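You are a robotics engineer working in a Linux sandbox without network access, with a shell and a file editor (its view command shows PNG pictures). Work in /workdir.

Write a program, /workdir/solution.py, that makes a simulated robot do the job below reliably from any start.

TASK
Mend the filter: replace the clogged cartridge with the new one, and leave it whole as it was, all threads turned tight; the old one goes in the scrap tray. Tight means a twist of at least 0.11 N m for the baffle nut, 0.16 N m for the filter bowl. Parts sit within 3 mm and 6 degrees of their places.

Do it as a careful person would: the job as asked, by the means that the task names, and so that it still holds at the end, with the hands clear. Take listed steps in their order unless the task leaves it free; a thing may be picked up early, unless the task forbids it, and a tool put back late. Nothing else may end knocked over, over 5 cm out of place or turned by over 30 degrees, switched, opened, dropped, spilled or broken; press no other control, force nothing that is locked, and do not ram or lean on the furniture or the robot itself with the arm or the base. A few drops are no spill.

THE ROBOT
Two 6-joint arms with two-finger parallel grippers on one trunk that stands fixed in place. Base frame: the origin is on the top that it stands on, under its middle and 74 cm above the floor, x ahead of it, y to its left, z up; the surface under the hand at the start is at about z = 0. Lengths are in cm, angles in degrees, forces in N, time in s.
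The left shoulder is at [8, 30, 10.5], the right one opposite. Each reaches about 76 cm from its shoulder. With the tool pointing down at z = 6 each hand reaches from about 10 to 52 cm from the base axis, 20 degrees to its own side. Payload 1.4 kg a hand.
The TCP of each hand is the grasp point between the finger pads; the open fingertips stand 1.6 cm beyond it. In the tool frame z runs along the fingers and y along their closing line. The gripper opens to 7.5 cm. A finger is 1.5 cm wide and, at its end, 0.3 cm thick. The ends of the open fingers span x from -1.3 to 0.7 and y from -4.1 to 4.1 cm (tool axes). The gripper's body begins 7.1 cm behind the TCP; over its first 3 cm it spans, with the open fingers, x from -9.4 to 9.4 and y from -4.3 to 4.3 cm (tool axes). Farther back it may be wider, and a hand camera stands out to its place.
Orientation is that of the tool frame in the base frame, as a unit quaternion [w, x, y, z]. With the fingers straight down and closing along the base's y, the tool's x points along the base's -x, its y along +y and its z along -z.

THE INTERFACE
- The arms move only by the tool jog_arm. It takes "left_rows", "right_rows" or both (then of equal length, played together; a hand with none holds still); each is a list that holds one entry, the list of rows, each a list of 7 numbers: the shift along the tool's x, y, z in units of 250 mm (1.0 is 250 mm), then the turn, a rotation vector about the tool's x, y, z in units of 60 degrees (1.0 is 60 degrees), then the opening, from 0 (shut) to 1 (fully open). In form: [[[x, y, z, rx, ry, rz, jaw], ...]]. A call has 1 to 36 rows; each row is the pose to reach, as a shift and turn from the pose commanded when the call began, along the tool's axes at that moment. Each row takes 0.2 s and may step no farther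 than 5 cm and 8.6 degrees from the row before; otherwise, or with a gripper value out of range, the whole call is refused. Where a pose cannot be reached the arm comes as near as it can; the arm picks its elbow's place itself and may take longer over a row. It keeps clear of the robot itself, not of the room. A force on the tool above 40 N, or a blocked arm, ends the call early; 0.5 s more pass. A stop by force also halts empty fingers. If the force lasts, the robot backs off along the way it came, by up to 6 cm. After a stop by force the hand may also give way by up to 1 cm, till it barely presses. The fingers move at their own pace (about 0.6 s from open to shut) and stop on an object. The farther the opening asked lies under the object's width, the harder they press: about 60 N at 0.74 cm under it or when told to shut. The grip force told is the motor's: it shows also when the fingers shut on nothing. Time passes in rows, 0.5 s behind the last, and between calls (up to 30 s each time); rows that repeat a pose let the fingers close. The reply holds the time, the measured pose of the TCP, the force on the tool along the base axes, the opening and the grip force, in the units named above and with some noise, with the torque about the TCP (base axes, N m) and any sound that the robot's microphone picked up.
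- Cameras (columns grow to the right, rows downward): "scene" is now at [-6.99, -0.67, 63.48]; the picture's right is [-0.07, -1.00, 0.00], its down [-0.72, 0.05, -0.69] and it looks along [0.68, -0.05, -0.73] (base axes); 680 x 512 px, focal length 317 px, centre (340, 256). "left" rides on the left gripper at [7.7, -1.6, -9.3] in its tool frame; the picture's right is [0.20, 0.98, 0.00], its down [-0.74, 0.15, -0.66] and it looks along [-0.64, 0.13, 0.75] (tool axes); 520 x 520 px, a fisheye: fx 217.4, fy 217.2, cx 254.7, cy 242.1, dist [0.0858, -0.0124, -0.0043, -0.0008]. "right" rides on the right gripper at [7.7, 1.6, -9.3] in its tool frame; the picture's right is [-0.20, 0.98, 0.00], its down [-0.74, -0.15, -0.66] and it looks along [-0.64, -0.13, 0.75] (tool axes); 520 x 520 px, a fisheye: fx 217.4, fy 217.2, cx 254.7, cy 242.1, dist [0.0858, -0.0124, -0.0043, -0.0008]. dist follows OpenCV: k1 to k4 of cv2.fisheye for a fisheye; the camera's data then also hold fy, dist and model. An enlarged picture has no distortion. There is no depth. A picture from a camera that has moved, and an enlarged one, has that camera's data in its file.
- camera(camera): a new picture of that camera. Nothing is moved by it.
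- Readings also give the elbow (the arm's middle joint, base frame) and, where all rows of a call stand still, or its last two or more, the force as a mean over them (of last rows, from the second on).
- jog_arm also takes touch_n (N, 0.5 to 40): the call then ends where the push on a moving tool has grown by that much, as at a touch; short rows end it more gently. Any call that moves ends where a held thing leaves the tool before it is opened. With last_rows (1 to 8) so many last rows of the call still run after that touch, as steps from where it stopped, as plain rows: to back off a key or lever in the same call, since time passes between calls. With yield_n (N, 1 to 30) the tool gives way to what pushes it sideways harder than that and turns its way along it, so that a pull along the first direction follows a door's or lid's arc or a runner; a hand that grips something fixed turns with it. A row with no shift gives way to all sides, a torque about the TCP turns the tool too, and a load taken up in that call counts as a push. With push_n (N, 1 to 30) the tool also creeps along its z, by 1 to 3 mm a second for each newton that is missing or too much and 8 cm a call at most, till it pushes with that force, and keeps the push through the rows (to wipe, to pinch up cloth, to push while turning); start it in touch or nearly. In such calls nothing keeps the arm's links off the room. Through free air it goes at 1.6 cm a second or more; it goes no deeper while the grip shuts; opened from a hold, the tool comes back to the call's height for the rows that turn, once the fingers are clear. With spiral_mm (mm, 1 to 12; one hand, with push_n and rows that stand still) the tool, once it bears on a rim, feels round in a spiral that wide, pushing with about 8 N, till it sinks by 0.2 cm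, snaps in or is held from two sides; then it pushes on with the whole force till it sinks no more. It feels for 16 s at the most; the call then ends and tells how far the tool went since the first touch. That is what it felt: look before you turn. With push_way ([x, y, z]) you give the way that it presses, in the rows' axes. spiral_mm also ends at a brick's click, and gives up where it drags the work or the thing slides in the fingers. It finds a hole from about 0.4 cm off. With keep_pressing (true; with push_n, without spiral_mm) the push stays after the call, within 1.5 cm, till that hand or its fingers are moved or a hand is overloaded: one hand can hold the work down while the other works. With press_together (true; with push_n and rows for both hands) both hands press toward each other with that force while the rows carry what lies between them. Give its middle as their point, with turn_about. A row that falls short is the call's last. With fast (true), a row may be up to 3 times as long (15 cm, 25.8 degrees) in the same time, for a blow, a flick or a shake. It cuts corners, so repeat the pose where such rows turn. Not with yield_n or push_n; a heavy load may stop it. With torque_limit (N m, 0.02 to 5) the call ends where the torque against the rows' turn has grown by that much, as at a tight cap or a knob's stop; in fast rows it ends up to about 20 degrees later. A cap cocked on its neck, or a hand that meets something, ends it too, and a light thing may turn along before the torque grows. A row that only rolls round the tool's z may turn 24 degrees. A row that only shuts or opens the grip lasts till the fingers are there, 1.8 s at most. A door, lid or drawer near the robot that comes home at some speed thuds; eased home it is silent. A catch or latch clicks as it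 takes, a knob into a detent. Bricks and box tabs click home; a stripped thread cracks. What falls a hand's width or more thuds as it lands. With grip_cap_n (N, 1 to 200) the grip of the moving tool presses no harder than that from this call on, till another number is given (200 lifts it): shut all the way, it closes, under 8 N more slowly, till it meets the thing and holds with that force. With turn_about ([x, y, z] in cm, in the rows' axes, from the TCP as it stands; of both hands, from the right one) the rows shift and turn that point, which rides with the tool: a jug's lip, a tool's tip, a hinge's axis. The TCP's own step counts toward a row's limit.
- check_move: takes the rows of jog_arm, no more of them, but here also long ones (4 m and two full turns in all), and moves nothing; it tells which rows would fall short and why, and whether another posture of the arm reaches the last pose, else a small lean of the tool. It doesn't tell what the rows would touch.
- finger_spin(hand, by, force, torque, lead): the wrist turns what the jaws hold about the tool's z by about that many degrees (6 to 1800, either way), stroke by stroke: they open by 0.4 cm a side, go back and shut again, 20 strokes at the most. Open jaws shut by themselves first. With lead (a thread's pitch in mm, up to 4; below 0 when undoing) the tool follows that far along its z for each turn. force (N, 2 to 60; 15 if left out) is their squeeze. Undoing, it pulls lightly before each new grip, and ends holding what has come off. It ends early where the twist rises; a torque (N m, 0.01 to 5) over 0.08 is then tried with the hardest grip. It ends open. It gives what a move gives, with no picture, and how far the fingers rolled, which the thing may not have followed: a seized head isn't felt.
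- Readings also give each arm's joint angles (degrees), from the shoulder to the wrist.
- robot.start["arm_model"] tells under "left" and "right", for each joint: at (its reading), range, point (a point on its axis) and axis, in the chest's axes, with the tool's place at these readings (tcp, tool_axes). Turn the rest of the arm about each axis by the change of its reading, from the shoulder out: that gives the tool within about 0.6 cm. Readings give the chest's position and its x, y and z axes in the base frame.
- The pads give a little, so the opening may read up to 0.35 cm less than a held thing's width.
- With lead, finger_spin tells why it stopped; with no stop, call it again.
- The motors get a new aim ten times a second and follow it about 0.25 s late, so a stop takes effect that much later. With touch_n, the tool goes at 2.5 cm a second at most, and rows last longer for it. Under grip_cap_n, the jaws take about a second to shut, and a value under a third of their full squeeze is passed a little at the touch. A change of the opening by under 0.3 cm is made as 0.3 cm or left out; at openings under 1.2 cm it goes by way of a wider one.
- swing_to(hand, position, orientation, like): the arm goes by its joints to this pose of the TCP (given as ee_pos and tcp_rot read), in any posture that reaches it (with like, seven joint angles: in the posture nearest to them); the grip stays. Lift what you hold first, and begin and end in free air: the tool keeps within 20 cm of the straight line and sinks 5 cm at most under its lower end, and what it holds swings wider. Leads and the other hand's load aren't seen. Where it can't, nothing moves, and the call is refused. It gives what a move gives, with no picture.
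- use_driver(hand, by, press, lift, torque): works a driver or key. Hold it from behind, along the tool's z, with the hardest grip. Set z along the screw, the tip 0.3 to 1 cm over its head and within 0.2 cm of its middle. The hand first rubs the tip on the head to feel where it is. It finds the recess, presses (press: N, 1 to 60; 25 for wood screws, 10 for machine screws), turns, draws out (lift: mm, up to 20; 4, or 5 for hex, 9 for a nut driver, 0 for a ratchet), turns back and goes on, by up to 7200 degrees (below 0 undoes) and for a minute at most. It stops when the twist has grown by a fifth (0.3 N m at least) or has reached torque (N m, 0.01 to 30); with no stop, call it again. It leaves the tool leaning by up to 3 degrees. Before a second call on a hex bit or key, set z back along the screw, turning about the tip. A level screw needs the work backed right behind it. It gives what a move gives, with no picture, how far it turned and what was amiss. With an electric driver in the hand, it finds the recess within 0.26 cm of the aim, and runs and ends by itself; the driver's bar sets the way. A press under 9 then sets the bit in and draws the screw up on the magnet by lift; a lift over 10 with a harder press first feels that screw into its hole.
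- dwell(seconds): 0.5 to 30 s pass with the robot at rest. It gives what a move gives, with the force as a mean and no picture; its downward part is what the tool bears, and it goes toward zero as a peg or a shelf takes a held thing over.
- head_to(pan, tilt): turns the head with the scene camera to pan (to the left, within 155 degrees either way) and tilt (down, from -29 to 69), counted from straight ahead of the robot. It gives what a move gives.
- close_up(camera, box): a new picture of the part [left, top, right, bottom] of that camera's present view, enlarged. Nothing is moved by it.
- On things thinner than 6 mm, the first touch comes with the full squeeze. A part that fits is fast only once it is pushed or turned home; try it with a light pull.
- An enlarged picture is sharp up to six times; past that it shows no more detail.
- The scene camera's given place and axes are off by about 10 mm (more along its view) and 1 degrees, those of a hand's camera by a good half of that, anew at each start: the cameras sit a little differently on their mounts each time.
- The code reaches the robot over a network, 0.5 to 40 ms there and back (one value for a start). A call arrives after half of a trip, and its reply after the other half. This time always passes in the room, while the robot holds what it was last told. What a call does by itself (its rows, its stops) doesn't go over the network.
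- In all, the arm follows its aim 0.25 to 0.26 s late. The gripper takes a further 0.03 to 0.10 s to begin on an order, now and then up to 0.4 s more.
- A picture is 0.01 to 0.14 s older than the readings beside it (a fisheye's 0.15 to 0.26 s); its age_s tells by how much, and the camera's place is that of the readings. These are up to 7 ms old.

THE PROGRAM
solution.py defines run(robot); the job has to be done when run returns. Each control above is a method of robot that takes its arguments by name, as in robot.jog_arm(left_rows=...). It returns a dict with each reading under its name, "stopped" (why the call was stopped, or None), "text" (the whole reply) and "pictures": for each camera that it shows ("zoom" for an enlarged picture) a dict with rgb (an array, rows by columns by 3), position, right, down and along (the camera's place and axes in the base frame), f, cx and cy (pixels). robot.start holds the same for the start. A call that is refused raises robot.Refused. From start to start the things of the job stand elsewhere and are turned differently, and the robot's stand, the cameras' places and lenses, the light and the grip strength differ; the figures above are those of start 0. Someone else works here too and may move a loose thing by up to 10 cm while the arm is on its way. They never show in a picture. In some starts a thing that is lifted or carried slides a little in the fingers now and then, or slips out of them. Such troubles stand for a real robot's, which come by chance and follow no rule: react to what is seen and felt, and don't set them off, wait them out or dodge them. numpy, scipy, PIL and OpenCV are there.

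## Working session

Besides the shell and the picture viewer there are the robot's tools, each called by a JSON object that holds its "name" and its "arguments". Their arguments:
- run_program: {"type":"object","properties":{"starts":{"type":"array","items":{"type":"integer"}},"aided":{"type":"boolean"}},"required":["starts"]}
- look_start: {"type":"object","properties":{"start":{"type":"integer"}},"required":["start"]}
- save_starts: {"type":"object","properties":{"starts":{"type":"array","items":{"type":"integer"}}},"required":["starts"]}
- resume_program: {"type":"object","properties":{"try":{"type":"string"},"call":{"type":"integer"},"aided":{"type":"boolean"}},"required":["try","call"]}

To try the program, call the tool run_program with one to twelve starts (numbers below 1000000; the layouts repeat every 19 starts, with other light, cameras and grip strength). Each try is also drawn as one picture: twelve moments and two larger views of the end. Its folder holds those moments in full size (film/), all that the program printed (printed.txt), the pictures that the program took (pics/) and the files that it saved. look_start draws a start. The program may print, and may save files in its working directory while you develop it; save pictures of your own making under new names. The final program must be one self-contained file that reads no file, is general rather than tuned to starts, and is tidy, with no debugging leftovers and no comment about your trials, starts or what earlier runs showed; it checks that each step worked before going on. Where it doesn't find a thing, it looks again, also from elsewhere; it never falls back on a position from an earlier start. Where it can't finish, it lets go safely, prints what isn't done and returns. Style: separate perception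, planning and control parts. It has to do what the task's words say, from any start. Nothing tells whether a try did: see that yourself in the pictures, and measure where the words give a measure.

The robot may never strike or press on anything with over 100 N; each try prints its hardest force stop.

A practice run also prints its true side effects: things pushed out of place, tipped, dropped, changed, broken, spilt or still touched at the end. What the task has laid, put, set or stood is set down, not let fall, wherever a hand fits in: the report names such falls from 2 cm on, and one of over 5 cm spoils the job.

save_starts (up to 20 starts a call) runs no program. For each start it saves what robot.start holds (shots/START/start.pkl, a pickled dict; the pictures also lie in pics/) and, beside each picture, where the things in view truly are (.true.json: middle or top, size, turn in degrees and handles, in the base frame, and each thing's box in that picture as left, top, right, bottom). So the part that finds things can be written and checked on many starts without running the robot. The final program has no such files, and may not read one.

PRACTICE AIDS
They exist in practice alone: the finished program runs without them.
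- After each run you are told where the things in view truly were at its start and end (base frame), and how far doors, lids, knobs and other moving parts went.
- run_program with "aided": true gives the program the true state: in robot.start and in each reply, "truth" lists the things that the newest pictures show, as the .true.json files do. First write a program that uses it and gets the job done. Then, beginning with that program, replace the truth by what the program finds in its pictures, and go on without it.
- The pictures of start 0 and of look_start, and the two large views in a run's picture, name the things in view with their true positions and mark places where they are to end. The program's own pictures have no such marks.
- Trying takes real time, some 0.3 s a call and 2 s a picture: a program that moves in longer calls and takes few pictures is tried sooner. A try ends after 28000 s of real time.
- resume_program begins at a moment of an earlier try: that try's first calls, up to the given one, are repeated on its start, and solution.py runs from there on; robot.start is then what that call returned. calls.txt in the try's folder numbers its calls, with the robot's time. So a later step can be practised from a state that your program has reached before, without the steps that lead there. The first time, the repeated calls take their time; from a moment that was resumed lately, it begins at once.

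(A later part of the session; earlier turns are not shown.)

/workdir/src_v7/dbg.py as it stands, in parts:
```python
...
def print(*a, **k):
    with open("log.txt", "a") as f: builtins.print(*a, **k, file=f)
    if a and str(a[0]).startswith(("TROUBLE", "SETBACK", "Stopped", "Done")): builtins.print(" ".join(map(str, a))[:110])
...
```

{"name": "run_program", "arguments": {"starts": [140,141,142,143,144,145,146,147,148,149,150,151]}}

```text
start 140: the program ran to its end; ended at 800 s after 431 calls; force stops 0; side effects: filter board is still touched; picture: runs/058_start140/film.png
truly, at the start (base frame, cm): cartridge middle [26.5, 16.0, 2.5], turned 137.0 degrees; baffle nut middle [29.0, 4.0, 9.0], turned -90.0 degrees; filter bowl middle [29.0, 4.0, 9.0], turned -90.0 degrees; bowl guard middle [29.0, 4.0, 7.9], turned -90.0 degrees; scrap tray top [33.5, -13.5, 1.2], turned -90.0 degrees; scrap tray middle [33.5, -13.5, 2.2], turned -90.0 degrees; yellow cloth middle [21.6, -43.0, 1.7], its own corners [[31.7, -40.4, 0.8], [29.6, -48.5, 0.1], [16.4, -46.5, 0.1], [16.7, -32.9, 0.1]], 29% lying open; filter leaflet middle [51.5, -4.9, 13.3], turned -90.0 degrees; grey t-shirt middle [25.7, 51.7, 4.4], its own corners (two of the hem, then the upper outer ends) [[26.6, 42.3, 0.4], [23.8, 52.7, 0.2], [38.6, 43.6, 1.2], [19.8, 44.8, 0.1]], the middle of its top edge [29.0, 62.7, 0.4], 12% lying open; filter head middle [29.0, 4.0, 5.2], turned -90.0 degrees; filter service board middle [29.0, 4.0, 1.0], turned -90.0 degrees
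truly, at the end (base frame, cm): cartridge middle [24.3, 4.0, 8.6], turned 167.0 degrees; baffle nut middle [28.7, 1.1, 4.1], turned 28.0 degrees; filter bowl middle [4.0, 6.3, 2.2], turned 47.0 degrees; bowl guard middle [29.5, 22.0, 2.5], turned -92.0 degrees; clogged cartridge middle [28.9, -13.8, 3.0], turned -86.0 degrees; scrap tray top [30.5, -11.4, 2.0], turned -78.0 degrees; grey t-shirt middle [25.7, 51.7, 4.4], its own corners (two of the hem, then the upper outer ends) [[26.6, 42.3, 0.4], [23.8, 52.7, 0.2], [38.6, 43.6, 1.2], [19.8, 44.8, 0.1]], the middle of its top edge [29.0, 62.7, 0.4], 12% lying open; yellow cloth middle [21.6, -43.0, 1.7], its own corners [[31.7, -40.4, 0.8], [29.6, -48.5, 0.1], [16.4, -46.5, 0.1], [16.7, -32.9, 0.1]], 29% lying open; scrap tray middle [30.5, -11.4, 3.0], turned -78.0 degrees; filter head middle [24.4, 4.2, 7.1], turned -81.0 degrees; filter service board middle [24.4, 4.5, 2.9], turned -81.0 degrees; filter leaflet middle [51.5, -4.9, 13.3], turned -90.0 degrees
Stopped because the baffle nut is not to be found. Not done: put on the baffle nut, put on the filter bowl, put on the bowl guard.

start 141: the program ran to its end; ended at 1171 s after 597 calls; force stops 0; side effects: none; picture: runs/058_start141/film.png
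truly, at the start (base frame, cm): cartridge middle [33.9, 17.4, 2.5], turned -106.0 degrees; baffle nut middle [34.0, 4.0, 9.0], turned -90.0 degrees; filter bowl middle [34.0, 4.0, 9.0], turned -90.0 degrees; bowl guard middle [34.0, 4.0, 7.9], turned -90.0 degrees; clogged cartridge middle [34.0, 4.0, 6.6], turned -90.0 degrees; scrap tray top [38.5, -13.5, 1.2], turned -90.0 degrees; scrap tray middle [38.5, -13.5, 2.2], turned -90.0 degrees; yellow cloth middle [26.6, -43.0, 1.7], its own corners [[36.7, -40.4, 0.8], [34.6, -48.5, 0.1], [21.4, -46.5, 0.1], [21.7, -32.9, 0.1]], 29% lying open; grey t-shirt middle [30.7, 51.7, 4.4], its own corners (two of the hem, then the upper outer ends) [[31.6, 42.3, 0.4], [28.8, 52.7, 0.2], [43.6, 43.6, 1.2], [24.8, 44.8, 0.1]], the middle of its top edge [34.0, 62.7, 0.4], 12% lying open; filter head middle [34.0, 4.0, 5.2], turned -90.0 degrees; filter service board middle [34.0, 4.0, 1.0], turned -90.0 degrees; filter leaflet middle [60.5, 3.1, 13.3], turned -95.0 degrees
truly, at the end (base frame, cm): cartridge middle [34.0, 4.0, 6.6], turned 147.0 degrees; baffle nut middle [34.0, 4.0, 9.0], turned 83.0 degrees; filter bowl middle [34.0, 4.0, 9.0], turned 92.0 degrees; bowl guard middle [34.0, 4.0, 7.9], turned -87.0 degrees; clogged cartridge middle [38.3, -13.6, 2.9], turned -129.0 degrees; scrap tray top [38.5, -13.5, 1.2], turned -90.0 degrees; yellow cloth middle [26.6, -43.0, 1.7], its own corners [[36.7, -40.4, 0.8], [34.6, -48.5, 0.1], [21.4, -46.5, 0.1], [21.7, -32.9, 0.1]], 29% lying open; grey t-shirt middle [30.7, 51.7, 4.4], its own corners (two of the hem, then the upper outer ends) [[31.6, 42.3, 0.4], [28.8, 52.7, 0.2], [43.6, 43.6, 1.2], [24.8, 44.8, 0.1]], the middle of its top edge [34.0, 62.7, 0.4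], 12% lying open; scrap tray middle [38.5, -13.5, 2.2], turned -90.0 degrees; filter head middle [34.0, 4.0, 5.2], turned -91.0 degrees; filter service board middle [34.0, 4.0, 1.0], turned -90.0 degrees
Done: the filter is mended.

start 142: the program ran to its end; ended at 1140 s after 583 calls; force stops 0; side effects: none; picture: runs/058_start142/film.png
truly, at the start (base frame, cm): cartridge middle [35.8, -2.8, 2.5], turned -113.0 degrees; baffle nut middle [29.0, 4.0, 9.0], turned -90.0 degrees; filter bowl middle [29.0, 4.0, 9.0], turned -90.0 degrees; bowl guard middle [29.0, 4.0, 7.9], turned -90.0 degrees; scrap tray top [33.5, -13.5, 1.2], turned -90.0 degrees; scrap tray middle [33.5, -13.5, 2.2], turned -90.0 degrees; yellow cloth middle [21.6, -43.0, 1.7], its own corners [[31.7, -40.4, 0.8], [29.6, -48.5, 0.1], [16.4, -46.5, 0.1], [16.7, -32.9, 0.1]], 29% lying open; filter leaflet middle [52.2, -6.7, 13.3], turned -91.0 degrees; grey t-shirt middle [25.7, 51.7, 4.4], its own corners (two of the hem, then the upper outer ends) [[26.6, 42.3, 0.4], [23.8, 52.7, 0.2], [38.6, 43.6, 1.2], [19.8, 44.8, 0.1]], the middle of its top edge [29.0, 62.7, 0.4], 12% lying open; filter head middle [29.0, 4.0, 5.2], turned -90.0 degrees; filter service board middle [29.0, 4.0, 1.0], turned -90.0 degrees
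truly, at the end (base frame, cm): cartridge middle [29.0, 3.9, 6.6], turned -85.0 degrees; baffle nut middle [29.0, 4.0, 9.0], turned 72.0 degrees; filter bowl middle [29.0, 4.0, 9.0], turned 88.0 degrees; bowl guard middle [29.0, 4.0, 7.9], turned -90.0 degrees; clogged cartridge middle [33.2, -13.5, 2.9], turned -145.0 degrees; scrap tray top [33.5, -13.5, 1.2], turned -90.0 degrees; yellow cloth middle [21.6, -43.0, 1.7], its own corners [[31.7, -40.4, 0.8], [29.6, -48.5, 0.1], [16.4, -46.5, 0.1], [16.7, -32.9, 0.1]], 29% lying open; grey t-shirt middle [25.7, 51.7, 4.4], its own corners (two of the hem, then the upper outer ends) [[26.6, 42.3, 0.4], [23.8, 52.7, 0.2], [38.6, 43.6, 1.2], [19.8, 44.8, 0.1]], the middle of its top edge [29.0, 62.7, 0.4], 12% lying open; scrap tray middle [33.5, -13.5, 2.2], turned -90.0 degrees; filter head middle [29.0, 4.0, 5.2], turned -90.0 degrees; filter leaflet middle [52.2, -6.7, 13.3], turned -91.0 degrees; filter service board middle [29.0, 4.0, 1.0], turned -90.0 degrees
Done: the filter is mended.

start 143: the program ran to its end; ended at 1219 s after 635 calls; force stops 0; side effects: none; picture: runs/058_start143/film.png
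truly, at the start (base frame, cm): cartridge middle [31.1, 16.1, 2.5], turned 132.0 degrees; baffle nut middle [34.0, -1.0, 9.0], turned -90.0 degrees; filter bowl middle [34.0, -1.0, 9.0], turned -90.0 degrees; bowl guard middle [34.0, -1.0, 7.9], turned -90.0 degrees; scrap tray top [38.5, -18.5, 1.2], turned -90.0 degrees; scrap tray middle [38.5, -18.5, 2.2], turned -90.0 degrees; grey t-shirt middle [30.7, 46.7, 4.4], its own corners (two of the hem, then the upper outer ends) [[31.6, 37.3, 0.4], [28.8, 47.7, 0.2], [43.6, 38.6, 1.2], [24.8, 39.8, 0.1]], the middle of its top edge [34.0, 57.7, 0.4], 12% lying open; yellow cloth middle [26.6, -48.0, 1.7], its own corners [[36.7, -45.4, 0.8], [34.6, -53.5, 0.1], [21.4, -51.5, 0.1], [21.7, -37.9, 0.1]], 29% lying open; filter leaflet middle [57.0, 6.3, 13.3], turned -92.0 degrees; filter head middle [34.0, -1.0, 5.2], turned -90.0 degrees; filter service board middle [34.0, -1.0, 1.0], turned -90.0 degrees
truly, at the end (base frame, cm): cartridge middle [34.0, -1.0, 6.6], turned 112.0 degrees; baffle nut middle [34.0, -1.0, 9.0], turned 74.0 degrees; filter bowl middle [34.0, -1.0, 9.0], turned 152.0 degrees; bowl guard middle [34.0, -1.0, 7.9], turned -90.0 degrees; clogged cartridge middle [38.3, -18.5, 2.9], turned -133.0 degrees; scrap tray top [38.5, -18.5, 1.2], turned -90.0 degrees; grey t-shirt middle [30.7, 46.7, 4.4], its own corners (two of the hem, then the upper outer ends) [[31.6, 37.3, 0.4], [28.8, 47.7, 0.2], [43.6, 38.6, 1.2], [24.8, 39.8, 0.1]], the middle of its top edge [34.0, 57.7, 0.4], 12% lying open; yellow cloth middle [26.6, -48.0, 1.7], its own corners [[36.7, -45.4, 0.8], [34.6, -53.5, 0.1], [21.4, -51.5, 0.1], [21.7, -37.9, 0.1]], 29% lying open; scrap tray middle [38.5, -18.5, 2.2],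 turned -90.0 degrees; filter leaflet middle [57.0, 6.3, 13.3], turned -92.0 degrees; filter head middle [34.0, -1.0, 5.2], turned -90.0 degrees; filter service board middle [34.0, -1.0, 1.0], turned -90.0 degrees; folded grey t-shirt middle [15.4, 73.1, 2.9], turned -89.0 degrees
Done: the filter is mended.

start 144: the program ran to its end; ended at 1179 s after 599 calls; force stops 0; side effects: none; picture: runs/058_start144/film.png
truly, at the start (base frame, cm): cartridge middle [32.4, 10.7, 2.5], turned -63.0 degrees; baffle nut middle [29.0, -1.0, 9.0], turned -90.0 degrees; filter bowl middle [29.0, -1.0, 9.0], turned -90.0 degrees; bowl guard middle [29.0, -1.0, 7.9], turned -90.0 degrees; scrap tray top [33.5, -18.5, 1.2], turned -90.0 degrees; scrap tray middle [33.5, -18.5, 2.2], turned -90.0 degrees; grey t-shirt middle [25.7, 46.7, 4.4], its own corners (two of the hem, then the upper outer ends) [[26.6, 37.3, 0.4], [23.8, 47.7, 0.2], [38.6, 38.6, 1.2], [19.8, 39.8, 0.1]], the middle of its top edge [29.0, 57.7, 0.4], 12% lying open; yellow cloth middle [21.6, -48.0, 1.7], its own corners [[31.7, -45.4, 0.8], [29.6, -53.5, 0.1], [16.4, -51.5, 0.1], [16.7, -37.9, 0.1]], 29% lying open; filter leaflet middle [54.5, -0.9, 13.3], turned -82.0 degrees; filter head middle [29.0, -1.0, 5.2], turned -90.0 degrees; filter service board middle [29.0, -1.0, 1.0], turned -90.0 degrees
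truly, at the end (base frame, cm): cartridge middle [29.0, -1.1, 6.6], turned -51.0 degrees; baffle nut middle [29.0, -1.0, 9.0], turned 67.0 degrees; filter bowl middle [29.0, -1.0, 9.0], turned 57.0 degrees; bowl guard middle [29.0, -1.0, 7.9], turned -89.0 degrees; clogged cartridge middle [33.4, -18.6, 2.9], turned -133.0 degrees; scrap tray top [33.5, -18.5, 1.2], turned -90.0 degrees; grey t-shirt middle [25.7, 46.7, 4.4], its own corners (two of the hem, then the upper outer ends) [[26.6, 37.3, 0.4], [23.8, 47.7, 0.2], [38.6, 38.6, 1.2], [19.8, 39.8, 0.1]], the middle of its top edge [29.0, 57.7, 0.4], 12% lying open; yellow cloth middle [21.6, -48.0, 1.7], its own corners [[31.7, -45.4, 0.8], [29.6, -53.5, 0.1], [16.4, -51.5, 0.1], [16.7, -37.9, 0.1]], 29% lying open; scrap tray middle [33.5, -18.5, 2.2], turned -90.0 degrees; filter head middle [29.0, -1.0, 5.2], turned -91.0 degrees; filter service board middle [29.0, -1.0, 1.0], turned -90.0 degrees; filter leaflet middle [54.5, -0.9, 13.3], turned -82.0 degrees
Done: the filter is mended.

start 145: the program ran to its end; ended at 1158 s after 601 calls; force stops 0; side effects: none; picture: runs/058_start145/film.png
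truly, at the start (base frame, cm): cartridge middle [29.0, 6.7, 2.5], turned -6.0 degrees; baffle nut middle [34.0, 14.0, 9.0], turned -90.0 degrees; filter bowl middle [34.0, 14.0, 9.0], turned -90.0 degrees; bowl guard middle [34.0, 14.0, 7.9], turned -90.0 degrees; clogged cartridge middle [34.0, 14.0, 6.6], turned -90.0 degrees; scrap tray top [38.5, -3.5, 1.2], turned -90.0 degrees; yellow cloth middle [26.6, -33.0, 1.7], its own corners [[36.7, -30.4, 0.8], [34.6, -38.5, 0.1], [21.4, -36.5, 0.1], [21.7, -22.9, 0.1]], 29% lying open; filter head middle [34.0, 14.0, 5.2], turned -90.0 degrees; filter service board middle [34.0, 14.0, 1.0], turned -90.0 degrees; filter leaflet middle [59.9, 19.2, 13.3], turned -96.0 degrees; scrap tray middle [38.5, -3.5, 2.2], turned -90.0 degrees; grey t-shirt middle [30.7, 61.7, 4.4], its own corners (two of the hem, then the upper outer ends) [[31.6, 52.3, 0.4], [28.8, 62.7, 0.2], [43.6, 53.6, 1.2], [24.8, 54.8, 0.1]], the middle of its top edge [34.0, 72.7, 0.4], 12% lying open
truly, at the end (base frame, cm): cartridge middle [34.0, 14.0, 6.6], turned 52.0 degrees; baffle nut middle [34.0, 14.0, 9.0], turned 115.0 degrees; filter bowl middle [34.0, 14.0, 9.0], turned 84.0 degrees; bowl guard middle [34.0, 14.0, 7.9], turned -84.0 degrees; clogged cartridge middle [38.5, -3.6, 2.9], turned -55.0 degrees; scrap tray top [38.5, -3.5, 1.2], turned -90.0 degrees; yellow cloth middle [26.6, -33.0, 1.7], its own corners [[36.7, -30.4, 0.8], [34.6, -38.5, 0.1], [21.4, -36.5, 0.1], [21.7, -22.9, 0.1]], 29% lying open; grey t-shirt middle [30.7, 61.7, 4.4], its own corners (two of the hem, then the upper outer ends) [[31.6, 52.3, 0.4], [28.8, 62.7, 0.2], [43.6, 53.6, 1.2], [24.8, 54.8, 0.1]], the middle of its top edge [34.0, 72.7,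 0.4], 12% lying open; filter head middle [34.0, 14.0, 5.2], turned -91.0 degrees; filter service board middle [34.0, 14.0, 1.0], turned -90.0 degrees; filter leaflet middle [59.9, 19.2, 13.3], turned -96.0 degrees; scrap tray middle [38.5, -3.5, 2.2], turned -90.0 degrees
Done: the filter is mended.

start 146: the program ran to its end; ended at 1181 s after 613 calls; force stops 0; side effects: none; picture: runs/058_start146/film.png
truly, at the start (base frame, cm): cartridge middle [33.3, 21.4, 2.5], turned 28.0 degrees; baffle nut middle [34.0, 14.0, 9.0], turned -90.0 degrees; filter bowl middle [34.0, 14.0, 9.0], turned -90.0 degrees; bowl guard middle [34.0, 14.0, 7.9], turned -90.0 degrees; clogged cartridge middle [34.0, 14.0, 6.6], turned -90.0 degrees; scrap tray top [38.5, -3.5, 1.2], turned -90.0 degrees; yellow cloth middle [26.6, -33.0, 1.7], its own corners [[36.7, -30.4, 0.8], [34.6, -38.5, 0.1], [21.4, -36.5, 0.1], [21.7, -22.9, 0.1]], 29% lying open; filter head middle [34.0, 14.0, 5.2], turned -90.0 degrees; filter service board middle [34.0, 14.0, 1.0], turned -90.0 degrees; scrap tray middle [38.5, -3.5, 2.2], turned -90.0 degrees; filter leaflet middle [61.6, 4.3, 13.3], turned -91.0 degrees; grey t-shirt middle [30.7, 61.7, 4.4], its own corners (two of the hem, then the upper outer ends) [[31.6, 52.3, 0.4], [28.8, 62.7, 0.2], [43.6, 53.6, 1.2], [24.8, 54.8, 0.1]], the middle of its top edge [34.0, 72.7, 0.4], 12% lying open
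truly, at the end (base frame, cm): cartridge middle [34.1, 13.9, 6.6], turned 75.0 degrees; baffle nut middle [34.1, 13.9, 9.0], turned 62.0 degrees; filter bowl middle [34.1, 13.9, 9.0], turned 86.0 degrees; bowl guard middle [34.1, 13.9, 7.9], turned -88.0 degrees; clogged cartridge middle [38.3, -3.6, 2.9], turned -61.0 degrees; scrap tray top [38.5, -3.5, 1.2], turned -90.0 degrees; yellow cloth middle [26.6, -33.0, 1.7], its own corners [[36.7, -30.4, 0.8], [34.6, -38.5, 0.1], [21.4, -36.5, 0.1], [21.7, -22.9, 0.1]], 29% lying open; filter head middle [34.1, 13.9, 5.2], turned -90.0 degrees; grey t-shirt middle [30.7, 61.7, 4.4], its own corners (two of the hem, then the upper outer ends) [[31.6, 52.3, 0.4], [28.8, 62.7, 0.2], [43.6, 53.6, 1.2], [24.8, 54.8, 0.1]], the middle of its top edge [34.0, 72.7, 0.4], 12% lying open; filter service board middle [34.0, 14.0, 1.0], turned -90.0 degrees; scrap tray middle [38.5, -3.5, 2.2], turned -90.0 degrees
Done: the filter is mended.

start 147: the program ran to its end; ended at 1179 s after 612 calls; force stops 0; side effects: none; picture: runs/058_start147/film.png
truly, at the start (base frame, cm): cartridge middle [43.5, 7.4, 2.5], turned 138.0 degrees; baffle nut middle [34.0, 9.0, 9.0], turned -90.0 degrees; filter bowl middle [34.0, 9.0, 9.0], turned -90.0 degrees; bowl guard middle [34.0, 9.0, 7.9], turned -90.0 degrees; clogged cartridge middle [34.0, 9.0, 6.6], turned -90.0 degrees; scrap tray top [38.5, -8.5, 1.2], turned -90.0 degrees; yellow cloth middle [26.6, -38.0, 1.7], its own corners [[36.7, -35.4, 0.8], [34.6, -43.5, 0.1], [21.4, -41.5, 0.1], [21.7, -27.9, 0.1]], 29% lying open; filter head middle [34.0, 9.0, 5.2], turned -90.0 degrees; scrap tray middle [38.5, -8.5, 2.2], turned -90.0 degrees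; filter service board middle [34.0, 9.0, 1.0], turned -90.0 degrees; filter leaflet middle [59.4, 10.3, 13.3], turned -90.0 degrees; grey t-shirt middle [30.7, 56.7, 4.4], its own corners (two of the hem, then the upper outer ends) [[31.6, 47.3, 0.4], [28.8, 57.7, 0.2], [43.6, 48.6, 1.2], [24.8, 49.8, 0.1]], the middle of its top edge [34.0, 67.7, 0.4], 12% lying open
truly, at the end (base frame, cm): cartridge middle [34.0, 8.9, 6.6], turned 81.0 degrees; baffle nut middle [34.1, 8.9, 9.0], turned 71.0 degrees; filter bowl middle [34.1, 8.9, 9.0], turned 62.0 degrees; bowl guard middle [34.1, 8.9, 7.9], turned -83.0 degrees; clogged cartridge middle [38.3, -8.6, 2.9], turned -76.0 degrees; scrap tray top [38.5, -8.5, 1.2], turned -90.0 degrees; yellow cloth middle [26.6, -38.0, 1.7], its own corners [[36.7, -35.4, 0.8], [34.6, -43.5, 0.1], [21.4, -41.5, 0.1], [21.7, -27.9, 0.1]], 29% lying open; grey t-shirt middle [30.7, 56.7, 4.4], its own corners (two of the hem, then the upper outer ends) [[31.6, 47.3, 0.4], [28.8, 57.7, 0.2], [43.6, 48.6, 1.2], [24.8, 49.8, 0.1]], the middle of its top edge [34.0, 67.7, 0.4], 12% lying open; filter head middle [34.1, 8.9, 5.2], turned -90.0 degrees; filter service board middle [34.0, 9.0, 1.0], turned -90.0 degrees; scrap tray middle [38.5, -8.5, 2.2], turned -90.0 degrees; filter leaflet middle [59.4, 10.3, 13.3], turned -90.0 degrees
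Done: the filter is mended.

start 148: the program ran to its end; ended at 166 s after 106 calls; force stops 0; side effects: filter head was pushed out of place; filter guard is still touched; picture: runs/058_start148/film.png
truly, at the start (base frame, cm): cartridge middle [36.1, 15.0, 2.5], turned 38.0 degrees; baffle nut middle [34.0, 4.0, 9.0], turned -90.0 degrees; filter bowl middle [34.0, 4.0, 9.0], turned -90.0 degrees; bowl guard middle [34.0, 4.0, 7.9], turned -90.0 degrees; clogged cartridge middle [34.0, 4.0, 6.6], turned -90.0 degrees; scrap tray top [38.5, -13.5, 1.2], turned -90.0 degrees; scrap tray middle [38.5, -13.5, 2.2], turned -90.0 degrees; yellow cloth middle [26.6, -43.0, 1.7], its own corners [[36.7, -40.4, 0.8], [34.6, -48.5, 0.1], [21.4, -46.5, 0.1], [21.7, -32.9, 0.1]], 29% lying open; grey t-shirt middle [30.7, 51.7, 4.4], its own corners (two of the hem, then the upper outer ends) [[31.6, 42.3, 0.4], [28.8, 52.7, 0.2], [43.6, 43.6, 1.2], [24.8, 44.8, 0.1]], the middle of its top edge [34.0, 62.7, 0.4], 12% lying open; filter head middle [34.0, 4.0, 5.2], turned -90.0 degrees; filter service board middle [34.0, 4.0, 1.0], turned -90.0 degrees; filter leaflet middle [58.6, 1.4, 13.3], turned -94.0 degrees
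truly, at the end (base frame, cm): cartridge middle [36.1, 15.0, 2.5], turned 38.0 degrees; baffle nut middle [28.7, 35.4, 22.3], turned -145.0 degrees; filter bowl middle [28.7, 35.4, 22.3], turned -145.0 degrees; bowl guard middle [28.6, 35.4, 21.2], turned -45.0 degrees; clogged cartridge middle [28.5, 35.4, 19.9], turned -145.0 degrees; scrap tray top [38.5, -13.5, 1.2], turned -90.0 degrees; filter head middle [28.4, 35.4, 18.4], turned -145.0 degrees; yellow cloth middle [26.6, -43.0, 1.7], its own corners [[36.7, -40.4, 0.8], [34.6, -48.5, 0.1], [21.4, -46.5, 0.1], [21.7, -32.9, 0.1]], 29% lying open; grey t-shirt middle [30.7, 51.7, 4.4], its own corners (two of the hem, then the upper outer ends) [[31.6, 42.3, 0.4], [28.8, 52.7, 0.2], [43.6, 43.6, 1.2], [24.8, 44.8, 0.1]], the middle of its top edge [34.0, 62.7, 0.4], 12% lying open; scrap tray middle [38.5, -13.5, 2.2], turned -90.0 degrees; filter service board middle [34.0, 4.0, 1.0], turned -90.0 degrees
Stopped because the bowl guard meets something on its way down. Not done: take off the bowl guard, take off the filter bowl, take off the baffle nut, take off the clogged cartridge, put on the new cartridge, put on the baffle nut, put on the filter bowl, put on the bowl guard.

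start 149: the program ran to its end; ended at 1174 s after 593 calls; force stops 0; side effects: none; picture: runs/058_start149/film.png
truly, at the start (base frame, cm): cartridge middle [26.8, 18.2, 2.5], turned -9.0 degrees; baffle nut middle [29.0, 4.0, 9.0], turned -90.0 degrees; filter bowl middle [29.0, 4.0, 9.0], turned -90.0 degrees; bowl guard middle [29.0, 4.0, 7.9], turned -90.0 degrees; scrap tray top [33.5, -13.5, 1.2], turned -90.0 degrees; scrap tray middle [33.5, -13.5, 2.2], turned -90.0 degrees; yellow cloth middle [21.6, -43.0, 1.7], its own corners [[31.7, -40.4, 0.8], [29.6, -48.5, 0.1], [16.4, -46.5, 0.1], [16.7, -32.9, 0.1]], 29% lying open; filter leaflet middle [55.2, 7.5, 13.3], turned -86.0 degrees; grey t-shirt middle [25.7, 51.7, 4.4], its own corners (two of the hem, then the upper outer ends) [[26.6, 42.3, 0.4], [23.8, 52.7, 0.2], [38.6, 43.6, 1.2], [19.8, 44.8, 0.1]], the middle of its top edge [29.0, 62.7, 0.4], 12% lying open; filter head middle [29.0, 4.0, 5.2], turned -90.0 degrees; filter service board middle [29.0, 4.0, 1.0], turned -90.0 degrees
truly, at the end (base frame, cm): cartridge middle [29.1, 4.0, 6.6], turned -16.0 degrees; baffle nut middle [29.0, 3.9, 9.0], turned 71.0 degrees; filter bowl middle [29.0, 3.9, 9.0], turned 93.0 degrees; bowl guard middle [29.0, 3.9, 7.9], turned -90.0 degrees; clogged cartridge middle [33.0, -13.5, 2.9], turned -159.0 degrees; scrap tray top [33.5, -13.5, 1.2], turned -90.0 degrees; yellow cloth middle [21.6, -43.0, 1.7], its own corners [[31.7, -40.4, 0.8], [29.6, -48.5, 0.1], [16.4, -46.5, 0.1], [16.7, -32.9, 0.1]], 29% lying open; grey t-shirt middle [25.7, 51.7, 4.4], its own corners (two of the hem, then the upper outer ends) [[26.6, 42.3, 0.4], [23.8, 52.7, 0.2], [38.6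, 43.6, 1.2], [19.8, 44.8, 0.1]], the middle of its top edge [29.0, 62.7, 0.4], 12% lying open; scrap tray middle [33.5, -13.5, 2.2], turned -90.0 degrees; filter head middle [29.0, 3.9, 5.2], turned -91.0 degrees; filter service board middle [29.0, 4.0, 1.0], turned -90.0 degrees; filter leaflet middle [55.2, 7.5, 13.3], turned -86.0 degrees
Done: the filter is mended.

start 150: the program ran to its end; ended at 1169 s after 612 calls; force stops 0; side effects: none; picture: runs/058_start150/film.png
truly, at the start (base frame, cm): cartridge middle [33.9, 24.3, 2.5], turned -145.0 degrees; baffle nut middle [29.0, 14.0, 9.0], turned -90.0 degrees; filter bowl middle [29.0, 14.0, 9.0], turned -90.0 degrees; bowl guard middle [29.0, 14.0, 7.9], turned -90.0 degrees; scrap tray top [33.5, -3.5, 1.2], turned -90.0 degrees; filter leaflet middle [55.3, 15.8, 13.3], turned -84.0 degrees; filter head middle [29.0, 14.0, 5.2], turned -90.0 degrees; yellow cloth middle [21.6, -33.0, 1.7], its own corners [[31.7, -30.4, 0.8], [29.6, -38.5, 0.1], [16.4, -36.5, 0.1], [16.7, -22.9, 0.1]], 29% lying open; filter service board middle [29.0, 14.0, 1.0], turned -90.0 degrees; scrap tray middle [33.5, -3.5, 2.2], turned -90.0 degrees; grey t-shirt middle [25.7, 61.7, 4.4], its own corners (two of the hem, then the upper outer ends) [[26.6, 52.3, 0.4], [23.8, 62.7, 0.2], [38.6, 53.6, 1.2], [19.8, 54.8, 0.1]], the middle of its top edge [29.0, 72.7, 0.4], 12% lying open
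truly, at the end (base frame, cm): cartridge middle [29.1, 13.9, 6.6], turned -147.0 degrees; baffle nut middle [29.0, 13.9, 9.0], turned 71.0 degrees; filter bowl middle [29.0, 13.9, 9.0], turned 90.0 degrees; bowl guard middle [29.0, 13.9, 7.9], turned -88.0 degrees; clogged cartridge middle [34.1, -3.5, 2.9], turned -62.0 degrees; scrap tray top [33.5, -3.5, 1.2], turned -90.0 degrees; yellow cloth middle [21.6, -33.0, 1.7], its own corners [[31.7, -30.4, 0.8], [29.6, -38.5, 0.1], [16.4, -36.5, 0.1], [16.7, -22.9, 0.1]], 29% lying open; grey t-shirt middle [25.7, 61.7, 4.4], its own corners (two of the hem, then the upper outer ends) [[26.6, 52.3, 0.4], [23.8, 62.7, 0.2], [38.6, 53.6, 1.2], [19.8, 54.8, 0.1]], the middle of its top edge [29.0, 72.7, 0.4], 12% lying open; filter head middle [29.0, 13.9, 5.2], turned -90.0 degrees; filter service board middle [29.0, 14.0, 1.0], turned -90.0 degrees; filter leaflet middle [55.3, 15.8, 13.3], turned -84.0 degrees; scrap tray middle [33.5, -3.5, 2.2], turned -90.0 degrees
Done: the filter is mended.

start 151: the program ran to its end; ended at 1188 s after 609 calls; force stops 0; side effects: none; picture: runs/058_start151/film.png
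truly, at the start (base frame, cm): cartridge middle [30.7, 18.1, 2.5], turned 152.0 degrees; baffle nut middle [34.0, 4.0, 9.0], turned -90.0 degrees; filter bowl middle [34.0, 4.0, 9.0], turned -90.0 degrees; bowl guard middle [34.0, 4.0, 7.9], turned -90.0 degrees; scrap tray top [38.5, -13.5, 1.2], turned -90.0 degrees; scrap tray middle [38.5, -13.5, 2.2], turned -90.0 degrees; yellow cloth middle [26.6, -43.0, 1.7], its own corners [[36.7, -40.4, 0.8], [34.6, -48.5, 0.1], [21.4, -46.5, 0.1], [21.7, -32.9, 0.1]], 29% lying open; grey t-shirt middle [30.7, 51.7, 4.4], its own corners (two of the hem, then the upper outer ends) [[31.6, 42.3, 0.4], [28.8, 52.7, 0.2], [43.6, 43.6, 1.2], [24.8, 44.8, 0.1]], the middle of its top edge [34.0, 62.7, 0.4], 12% lying open; filter leaflet middle [58.3, 9.3, 13.3], turned -90.0 degrees; filter head middle [34.0, 4.0, 5.2], turned -90.0 degrees; filter service board middle [34.0, 4.0, 1.0], turned -90.0 degrees
truly, at the end (base frame, cm): cartridge middle [34.0, 3.9, 6.6], turned 131.0 degrees; baffle nut middle [34.0, 4.0, 9.0], turned 78.0 degrees; filter bowl middle [34.0, 4.0, 9.0], turned 92.0 degrees; bowl guard middle [34.0, 4.0, 7.9], turned -87.0 degrees; clogged cartridge middle [39.4, -13.6, 2.9], turned -127.0 degrees; scrap tray top [38.5, -13.5, 1.2], turned -90.0 degrees; yellow cloth middle [26.6, -43.0, 1.7], its own corners [[36.7, -40.4, 0.8], [34.6, -48.5, 0.1], [21.4, -46.5, 0.1], [21.7, -32.9, 0.1]], 29% lying open; grey t-shirt middle [30.7, 51.7, 4.4], its own corners (two of the hem, then the upper outer ends) [[31.6, 42.3, 0.4], [28.8, 52.7, 0.2], [43.6, 43.6, 1.2], [24.8, 44.8, 0.1]], the middle of its top edge [34.0, 62.7, 0.4], 12% lying open; scrap tray middle [38.5, -13.5, 2.2], turned -90.0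 degrees; filter head middle [34.0, 4.0, 5.2], turned -91.0 degrees; filter service board middle [34.0, 4.0, 1.0], turned -90.0 degrees; filter leaflet middle [58.3, 9.3, 13.3], turned -90.0 degrees
Done: the filter is mended.
```

View /workdir/runs/058_start140/film.png

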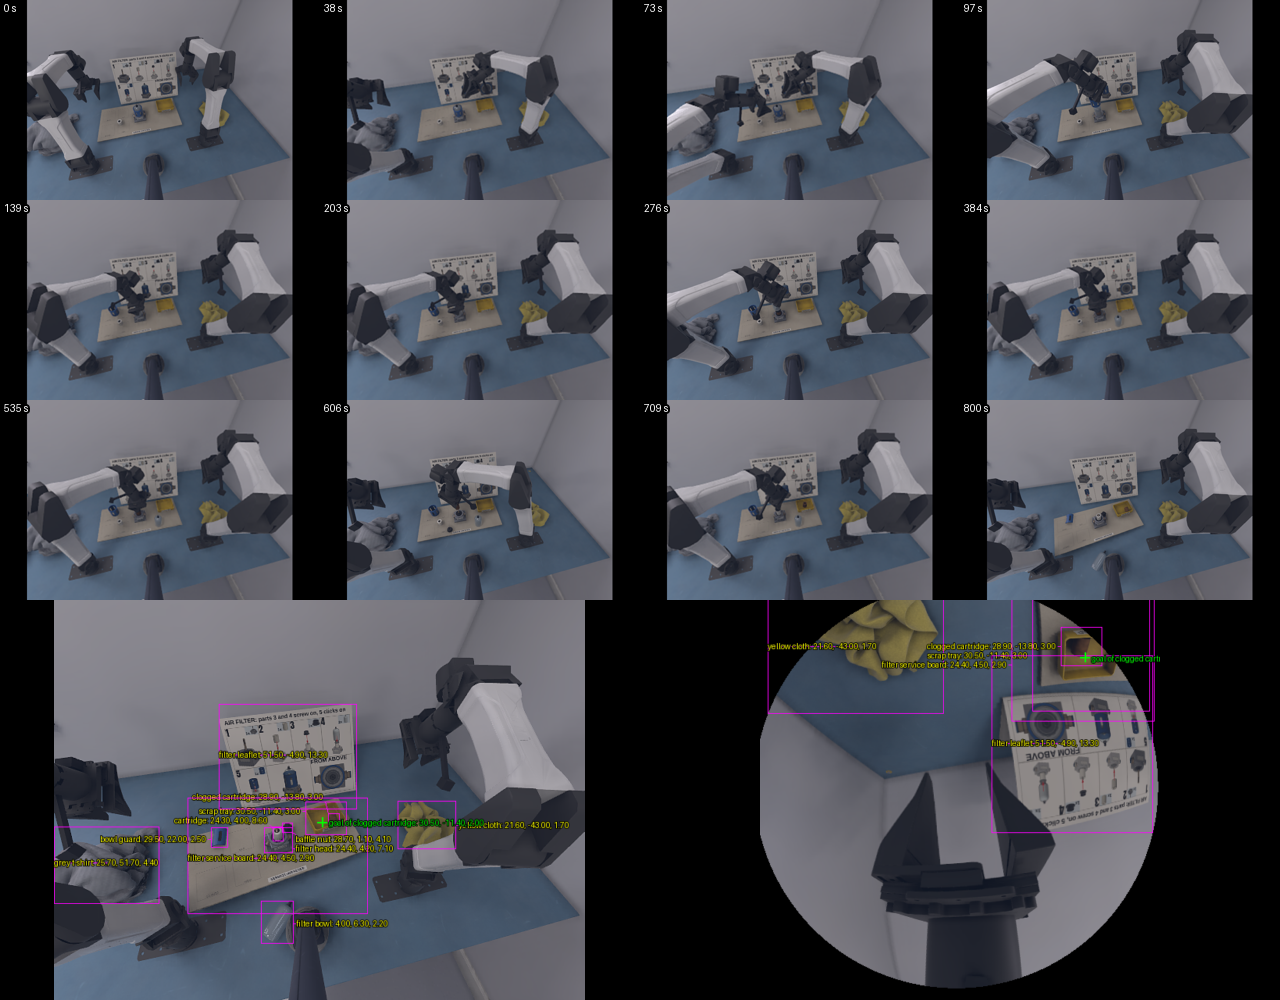

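View /workdir/runs/058_start148/film.png

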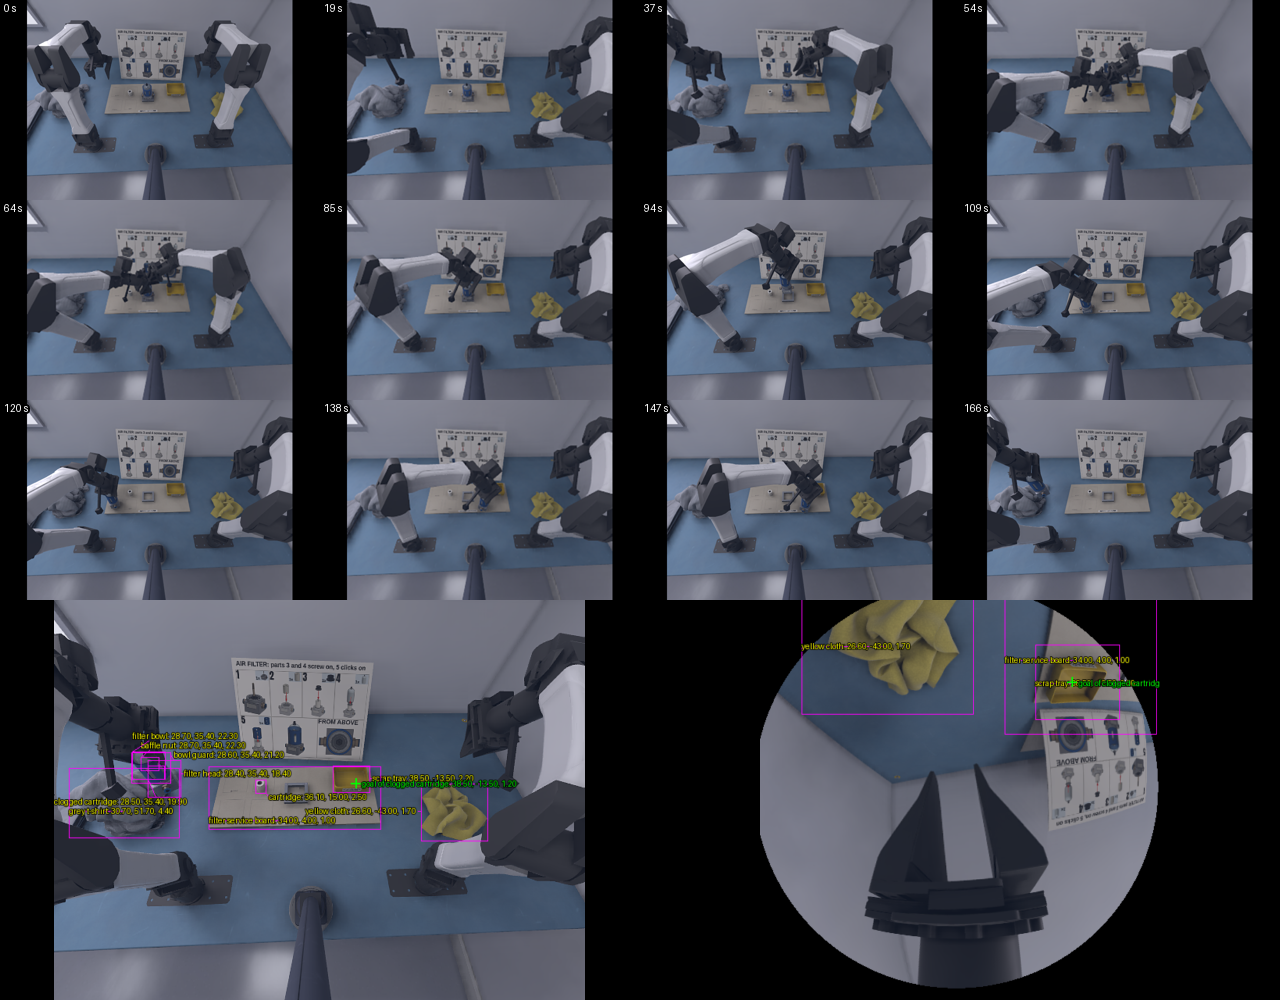

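```bash
cd /workdir; ls runs/058_start140 runs/058_start140/film; ls runs/058_start140/pics | grep -v json | tail -40 | tr '\n' ' '; echo; head -5 runs/058_start140/calls.txt | cut -c1-300; cat dev/probe.py
```

```text
runs/058_start140:
calls.txt
film
film.png
pics
printed.txt
solution.py

runs/058_start140/film:
00_0s.png
01_38s.png
02_73s.png
03_97s.png
04_139s.png
05_203s.png
06_276s.png
07_384s.png
08_535s.png
09_606s.png
10_709s.png
11_800s.png
246_left.png 271_left.png 276_left.png 279_left.png 304_left.png 311_left.png 314_left.png 317_left.png 320_left.png 322_left.png 323_scene.png 325_left.png 336_left.png 340_right.png 342_right.png 346_right.png 349_right.png 352_right.png 354_right.png 355_scene.png 357_right.png 358_right.png 368_right.png 371_left.png 373_left.png 383_left.png 385_left.png 401_left.png 403_left.png 405_left.png 413_left.png 415_left.png 456_left.png 459_left.png 468_left.png 470_scene.png 472_left.png 474_left.png 477_right.png 479_right.png 
1 2.5 s jog_arm
2 4.5 s jog_arm
3 4.5 s close_up
4 7.8 s jog_arm
5 7.9 s camera
def run(robot):
    s = robot.start
    print("at resume:", s["t"], s["left_torque"], s["left_ft_force"], s["left_gripper_width"], s["left_ee_pos"])
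    r = robot.camera(camera="left")
    print([(t["name"], t["centre"], t["yaw"], t["tilt"]) for t in r.get("truth", []) if t["name"] in ("baffle nut", "cartridge", "filter bowl", "filter head")])
```

```bash
cd /workdir; sed -n '372,431p' runs/058_start140/calls.txt | tr '\n' ';'; echo; echo; sed -n '50,80p' runs/058_start148/calls.txt | tr '\n' ';'; echo; ls runs/058_start148/pics | grep -v json | tr '\n' ' '; cat > dev/mont.py <<'P'
import sys,cv2,numpy as np
d=sys.argv[1]; names=sys.argv[3:]; ims=[]
for n in names:
    im=cv2.imread(f"/workdir/runs/{d}/pics/{n}.png"); im=cv2.resize(im,(400,400)); im=np.uint8(np.clip(im*1.4,0,255))
    cv2.putText(im,n,(5,20),0,0.6,(0,255,255),2); ims.append(im)
while len(ims)%4: ims.append(ims[0]*0)
cv2.imwrite(sys.argv[2],np.vstack([np.hstack(ims[i:i+4]) for i in range(0,len(ims),4)]))
P
python3 dev/mont.py 058_start140 /tmp/m140.png 403_left 405_left 413_left 415_left 456_left 459_left 468_left 470_scene
```

```text
372 698.8 s jog_arm;373 700.4 s jog_arm;374 701.9 s jog_arm;375 703.5 s jog_arm;376 705.0 s jog_arm;377 706.3 s jog_arm;378 707.5 s jog_arm;379 708.6 s jog_arm;380 709.8 s jog_arm;381 711.3 s jog_arm;382 712.8 s jog_arm;383 714.4 s jog_arm;384 715.7 s jog_arm;385 716.9 s jog_arm;386 718.4 s jog_arm;387 720.0 s jog_arm;388 721.5 s jog_arm;389 723.0 s jog_arm;390 724.4 s jog_arm;391 725.5 s jog_arm;392 726.7 s jog_arm;393 727.8 s jog_arm;394 729.0 s jog_arm;395 730.5 s jog_arm;396 732.0 s jog_arm;397 733.6 s jog_arm;398 735.1 s jog_arm;399 736.7 s jog_arm;400 738.2 s jog_arm;401 739.8 s jog_arm;402 741.3 s jog_arm;403 742.8 s jog_arm;404 744.4 s jog_arm;405 745.9 s jog_arm;406 748.7 s jog_arm;407 748.7 s camera;408 749.7 s jog_arm;409 754.3 s jog_arm;410 754.3 s camera;411 755.6 s jog_arm;412 756.8 s jog_arm;413 757.9 s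 jog_arm;414 759.0 s jog_arm;415 760.8 s jog_arm;416 761.9 s jog_arm;417 763.2 s jog_arm;418 766.4 s jog_arm;419 766.5 s camera;420 773.2 s jog_arm;421 773.2 s camera;422 778.0 s jog_arm;423 778.0 s camera;424 781.2 s jog_arm;425 781.2 s camera;426 786.2 s jog_arm;427 791.4 s jog_arm;428 791.4 s camera;429 794.6 s jog_arm;430 794.6 s camera;431 800.5 s jog_arm;

50 86.9 s jog_arm;51 88.6 s jog_arm;52 88.6 s camera;53 90.6 s jog_arm;54 90.6 s camera;55 93.8 s jog_arm;56 93.9 s camera;57 93.9 s camera;58 98.8 s jog_arm;59 98.8 s camera;60 100.3 s jog_arm;61 101.4 s jog_arm;62 102.5 s jog_arm;63 103.7 s jog_arm;64 104.6 s jog_arm;65 106.1 s jog_arm;66 107.6 s jog_arm;67 108.9 s jog_arm;68 108.9 s camera;69 109.0 s camera;70 113.9 s jog_arm;71 113.9 s camera;72 115.1 s jog_arm;73 116.2 s jog_arm;74 117.2 s jog_arm;75 118.7 s jog_arm;76 120.0 s jog_arm;77 120.0 s camera;78 120.1 s camera;79 123.7 s jog_arm;80 123.7 s camera;
000_left.png 000_right.png 000_scene.png 003_zoom.png 006_right.png 008_right.png 012_zoom.png 016_left.png 018_left.png 023_right.png 025_right.png 027_right.png 033_left.png 035_left.png 038_left.png 056_left.png 058_left.png 061_left.png 065_left.png 068_left.png 070_left.png 071_scene.png 073_left.png 084_left.png 085_scene.png 087_left.png 094_left.png 095_scene.png 097_left.png 103_left.png 104_scene.png 107_left.png 117_left.png 118_scene.png 120_left.png 
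```

View /tmp/m140.png

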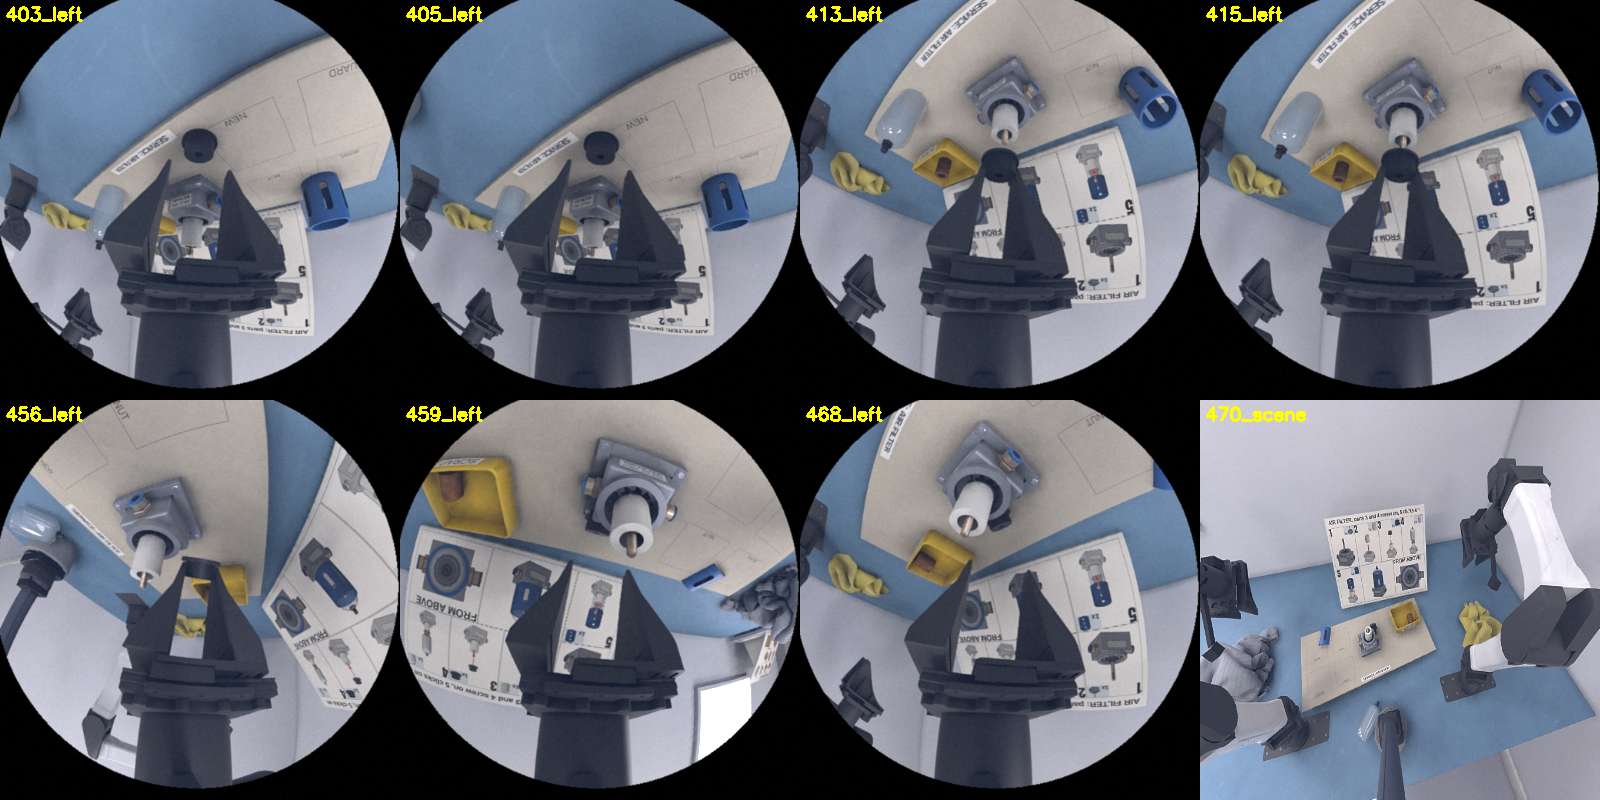

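```bash
cd /workdir; sed -n '360,372p' runs/058_start140/calls.txt | tr '\n' ';'; cat > dev/probe.py <<'P'
def run(robot):
    s = robot.start
    print("at resume:", s["t"], "T", s["left_torque"], "F", s["left_ft_force"], s.get("left_mean force"), "w", s["left_gripper_width"], s["left_finger_force"], s["left_ee_pos"], s["left_tcp_rot"], s.get("stopped"))
    print([l for l in s["text"].split("\n") if "heard" in l or "stop" in l])
    r = robot.camera(camera="left")
    print([(t["name"].split()[-1], t.get("centre"), t.get("yaw"), t.get("tilt")) for t in r.get("truth", []) if t["name"] in ("baffle nut", "cartridge", "filter bowl", "filter head", "bowl guard", "filter service board") and "centre" in t])
P
cp dev/probe.py solution.py
```

```text
360 683.8 s jog_arm;361 685.0 s jog_arm;362 686.1 s jog_arm;363 687.6 s jog_arm;364 689.0 s jog_arm;365 692.4 s jog_arm;366 692.4 s camera;367 693.9 s jog_arm;368 693.9 s camera;369 695.2 s jog_arm;370 696.3 s jog_arm;371 697.5 s jog_arm;372 698.8 s jog_arm;
```

{"name": "resume_program", "arguments": {"try": "058_start140", "call": 405, "aided": true}}

```text
start 140: the program ran to its end; ended at 746 s after 1 calls; force stops 0; side effects: filter board is still touched; filter baffle is still touched; picture: runs/059_start140/film.png
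truly, at the start (base frame, cm): cartridge middle [26.5, 16.0, 2.5], turned 137.0 degrees; baffle nut middle [29.0, 4.0, 9.0], turned -90.0 degrees; filter bowl middle [29.0, 4.0, 9.0], turned -90.0 degrees; bowl guard middle [29.0, 4.0, 7.9], turned -90.0 degrees; scrap tray top [33.5, -13.5, 1.2], turned -90.0 degrees; scrap tray middle [33.5, -13.5, 2.2], turned -90.0 degrees; yellow cloth middle [21.6, -43.0, 1.7], its own corners [[31.7, -40.4, 0.8], [29.6, -48.5, 0.1], [16.4, -46.5, 0.1], [16.7, -32.9, 0.1]], 29% lying open; filter leaflet middle [51.5, -4.9, 13.3], turned -90.0 degrees; grey t-shirt middle [25.7, 51.7, 4.4], its own corners (two of the hem, then the upper outer ends) [[26.6, 42.3, 0.4], [23.8, 52.7, 0.2], [38.6, 43.6, 1.2], [19.8, 44.8, 0.1]], the middle of its top edge [29.0, 62.7, 0.4], 12% lying open; filter head middle [29.0, 4.0, 5.2], turned -90.0 degrees; filter service board middle [29.0, 4.0, 1.0], turned -90.0 degrees
truly, at the end (base frame, cm): cartridge middle [24.4, 4.1, 8.6], turned 174.0 degrees; baffle nut middle [29.0, 4.0, 9.0], turned 81.0 degrees; filter bowl middle [4.0, 6.3, 2.2], turned 47.0 degrees; bowl guard middle [30.4, 21.6, 2.5], turned -99.0 degrees; clogged cartridge middle [29.6, -13.2, 3.2], turned -95.0 degrees; scrap tray top [31.3, -11.3, 2.1], turned -80.0 degrees; filter head middle [24.5, 4.3, 7.1], turned -80.0 degrees; filter service board middle [24.6, 4.6, 3.0], turned -80.0 degrees; scrap tray middle [31.3, -11.4, 3.1], turned -80.0 degrees; filter leaflet middle [51.5, -4.9, 13.3], turned -90.0 degrees; yellow cloth middle [21.6, -43.0, 1.7], its own corners [[31.7, -40.4, 0.8], [29.6, -48.5, 0.1], [16.4, -46.5, 0.1], [16.7, -32.9, 0.1]], 29% lying open
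at resume: 745.9 T [-0.01, 0.02, 0.0] F [0.2, 1.4, 0.1] [-0.17, 0.22, -0.03] w 2.33 39.8 [28.88, 3.34, 10.63] [0.172, 0.398, 0.899, -0.058] None
[]
[('cartridge', [24.4, 4.1, 8.6], 174.0, 4), ('nut', [29.0, 4.0, 9.0], 81.0, 35), ('bowl', [4.0, 6.3, 2.2], 47.0, 90), ('guard', [30.5, 21.6, 2.5], -99.0, 90), ('head', [24.5, 4.3, 7.1], -80.0, 4), ('board', [24.6, 4.6, 3.0], -80.0, 4)]
```

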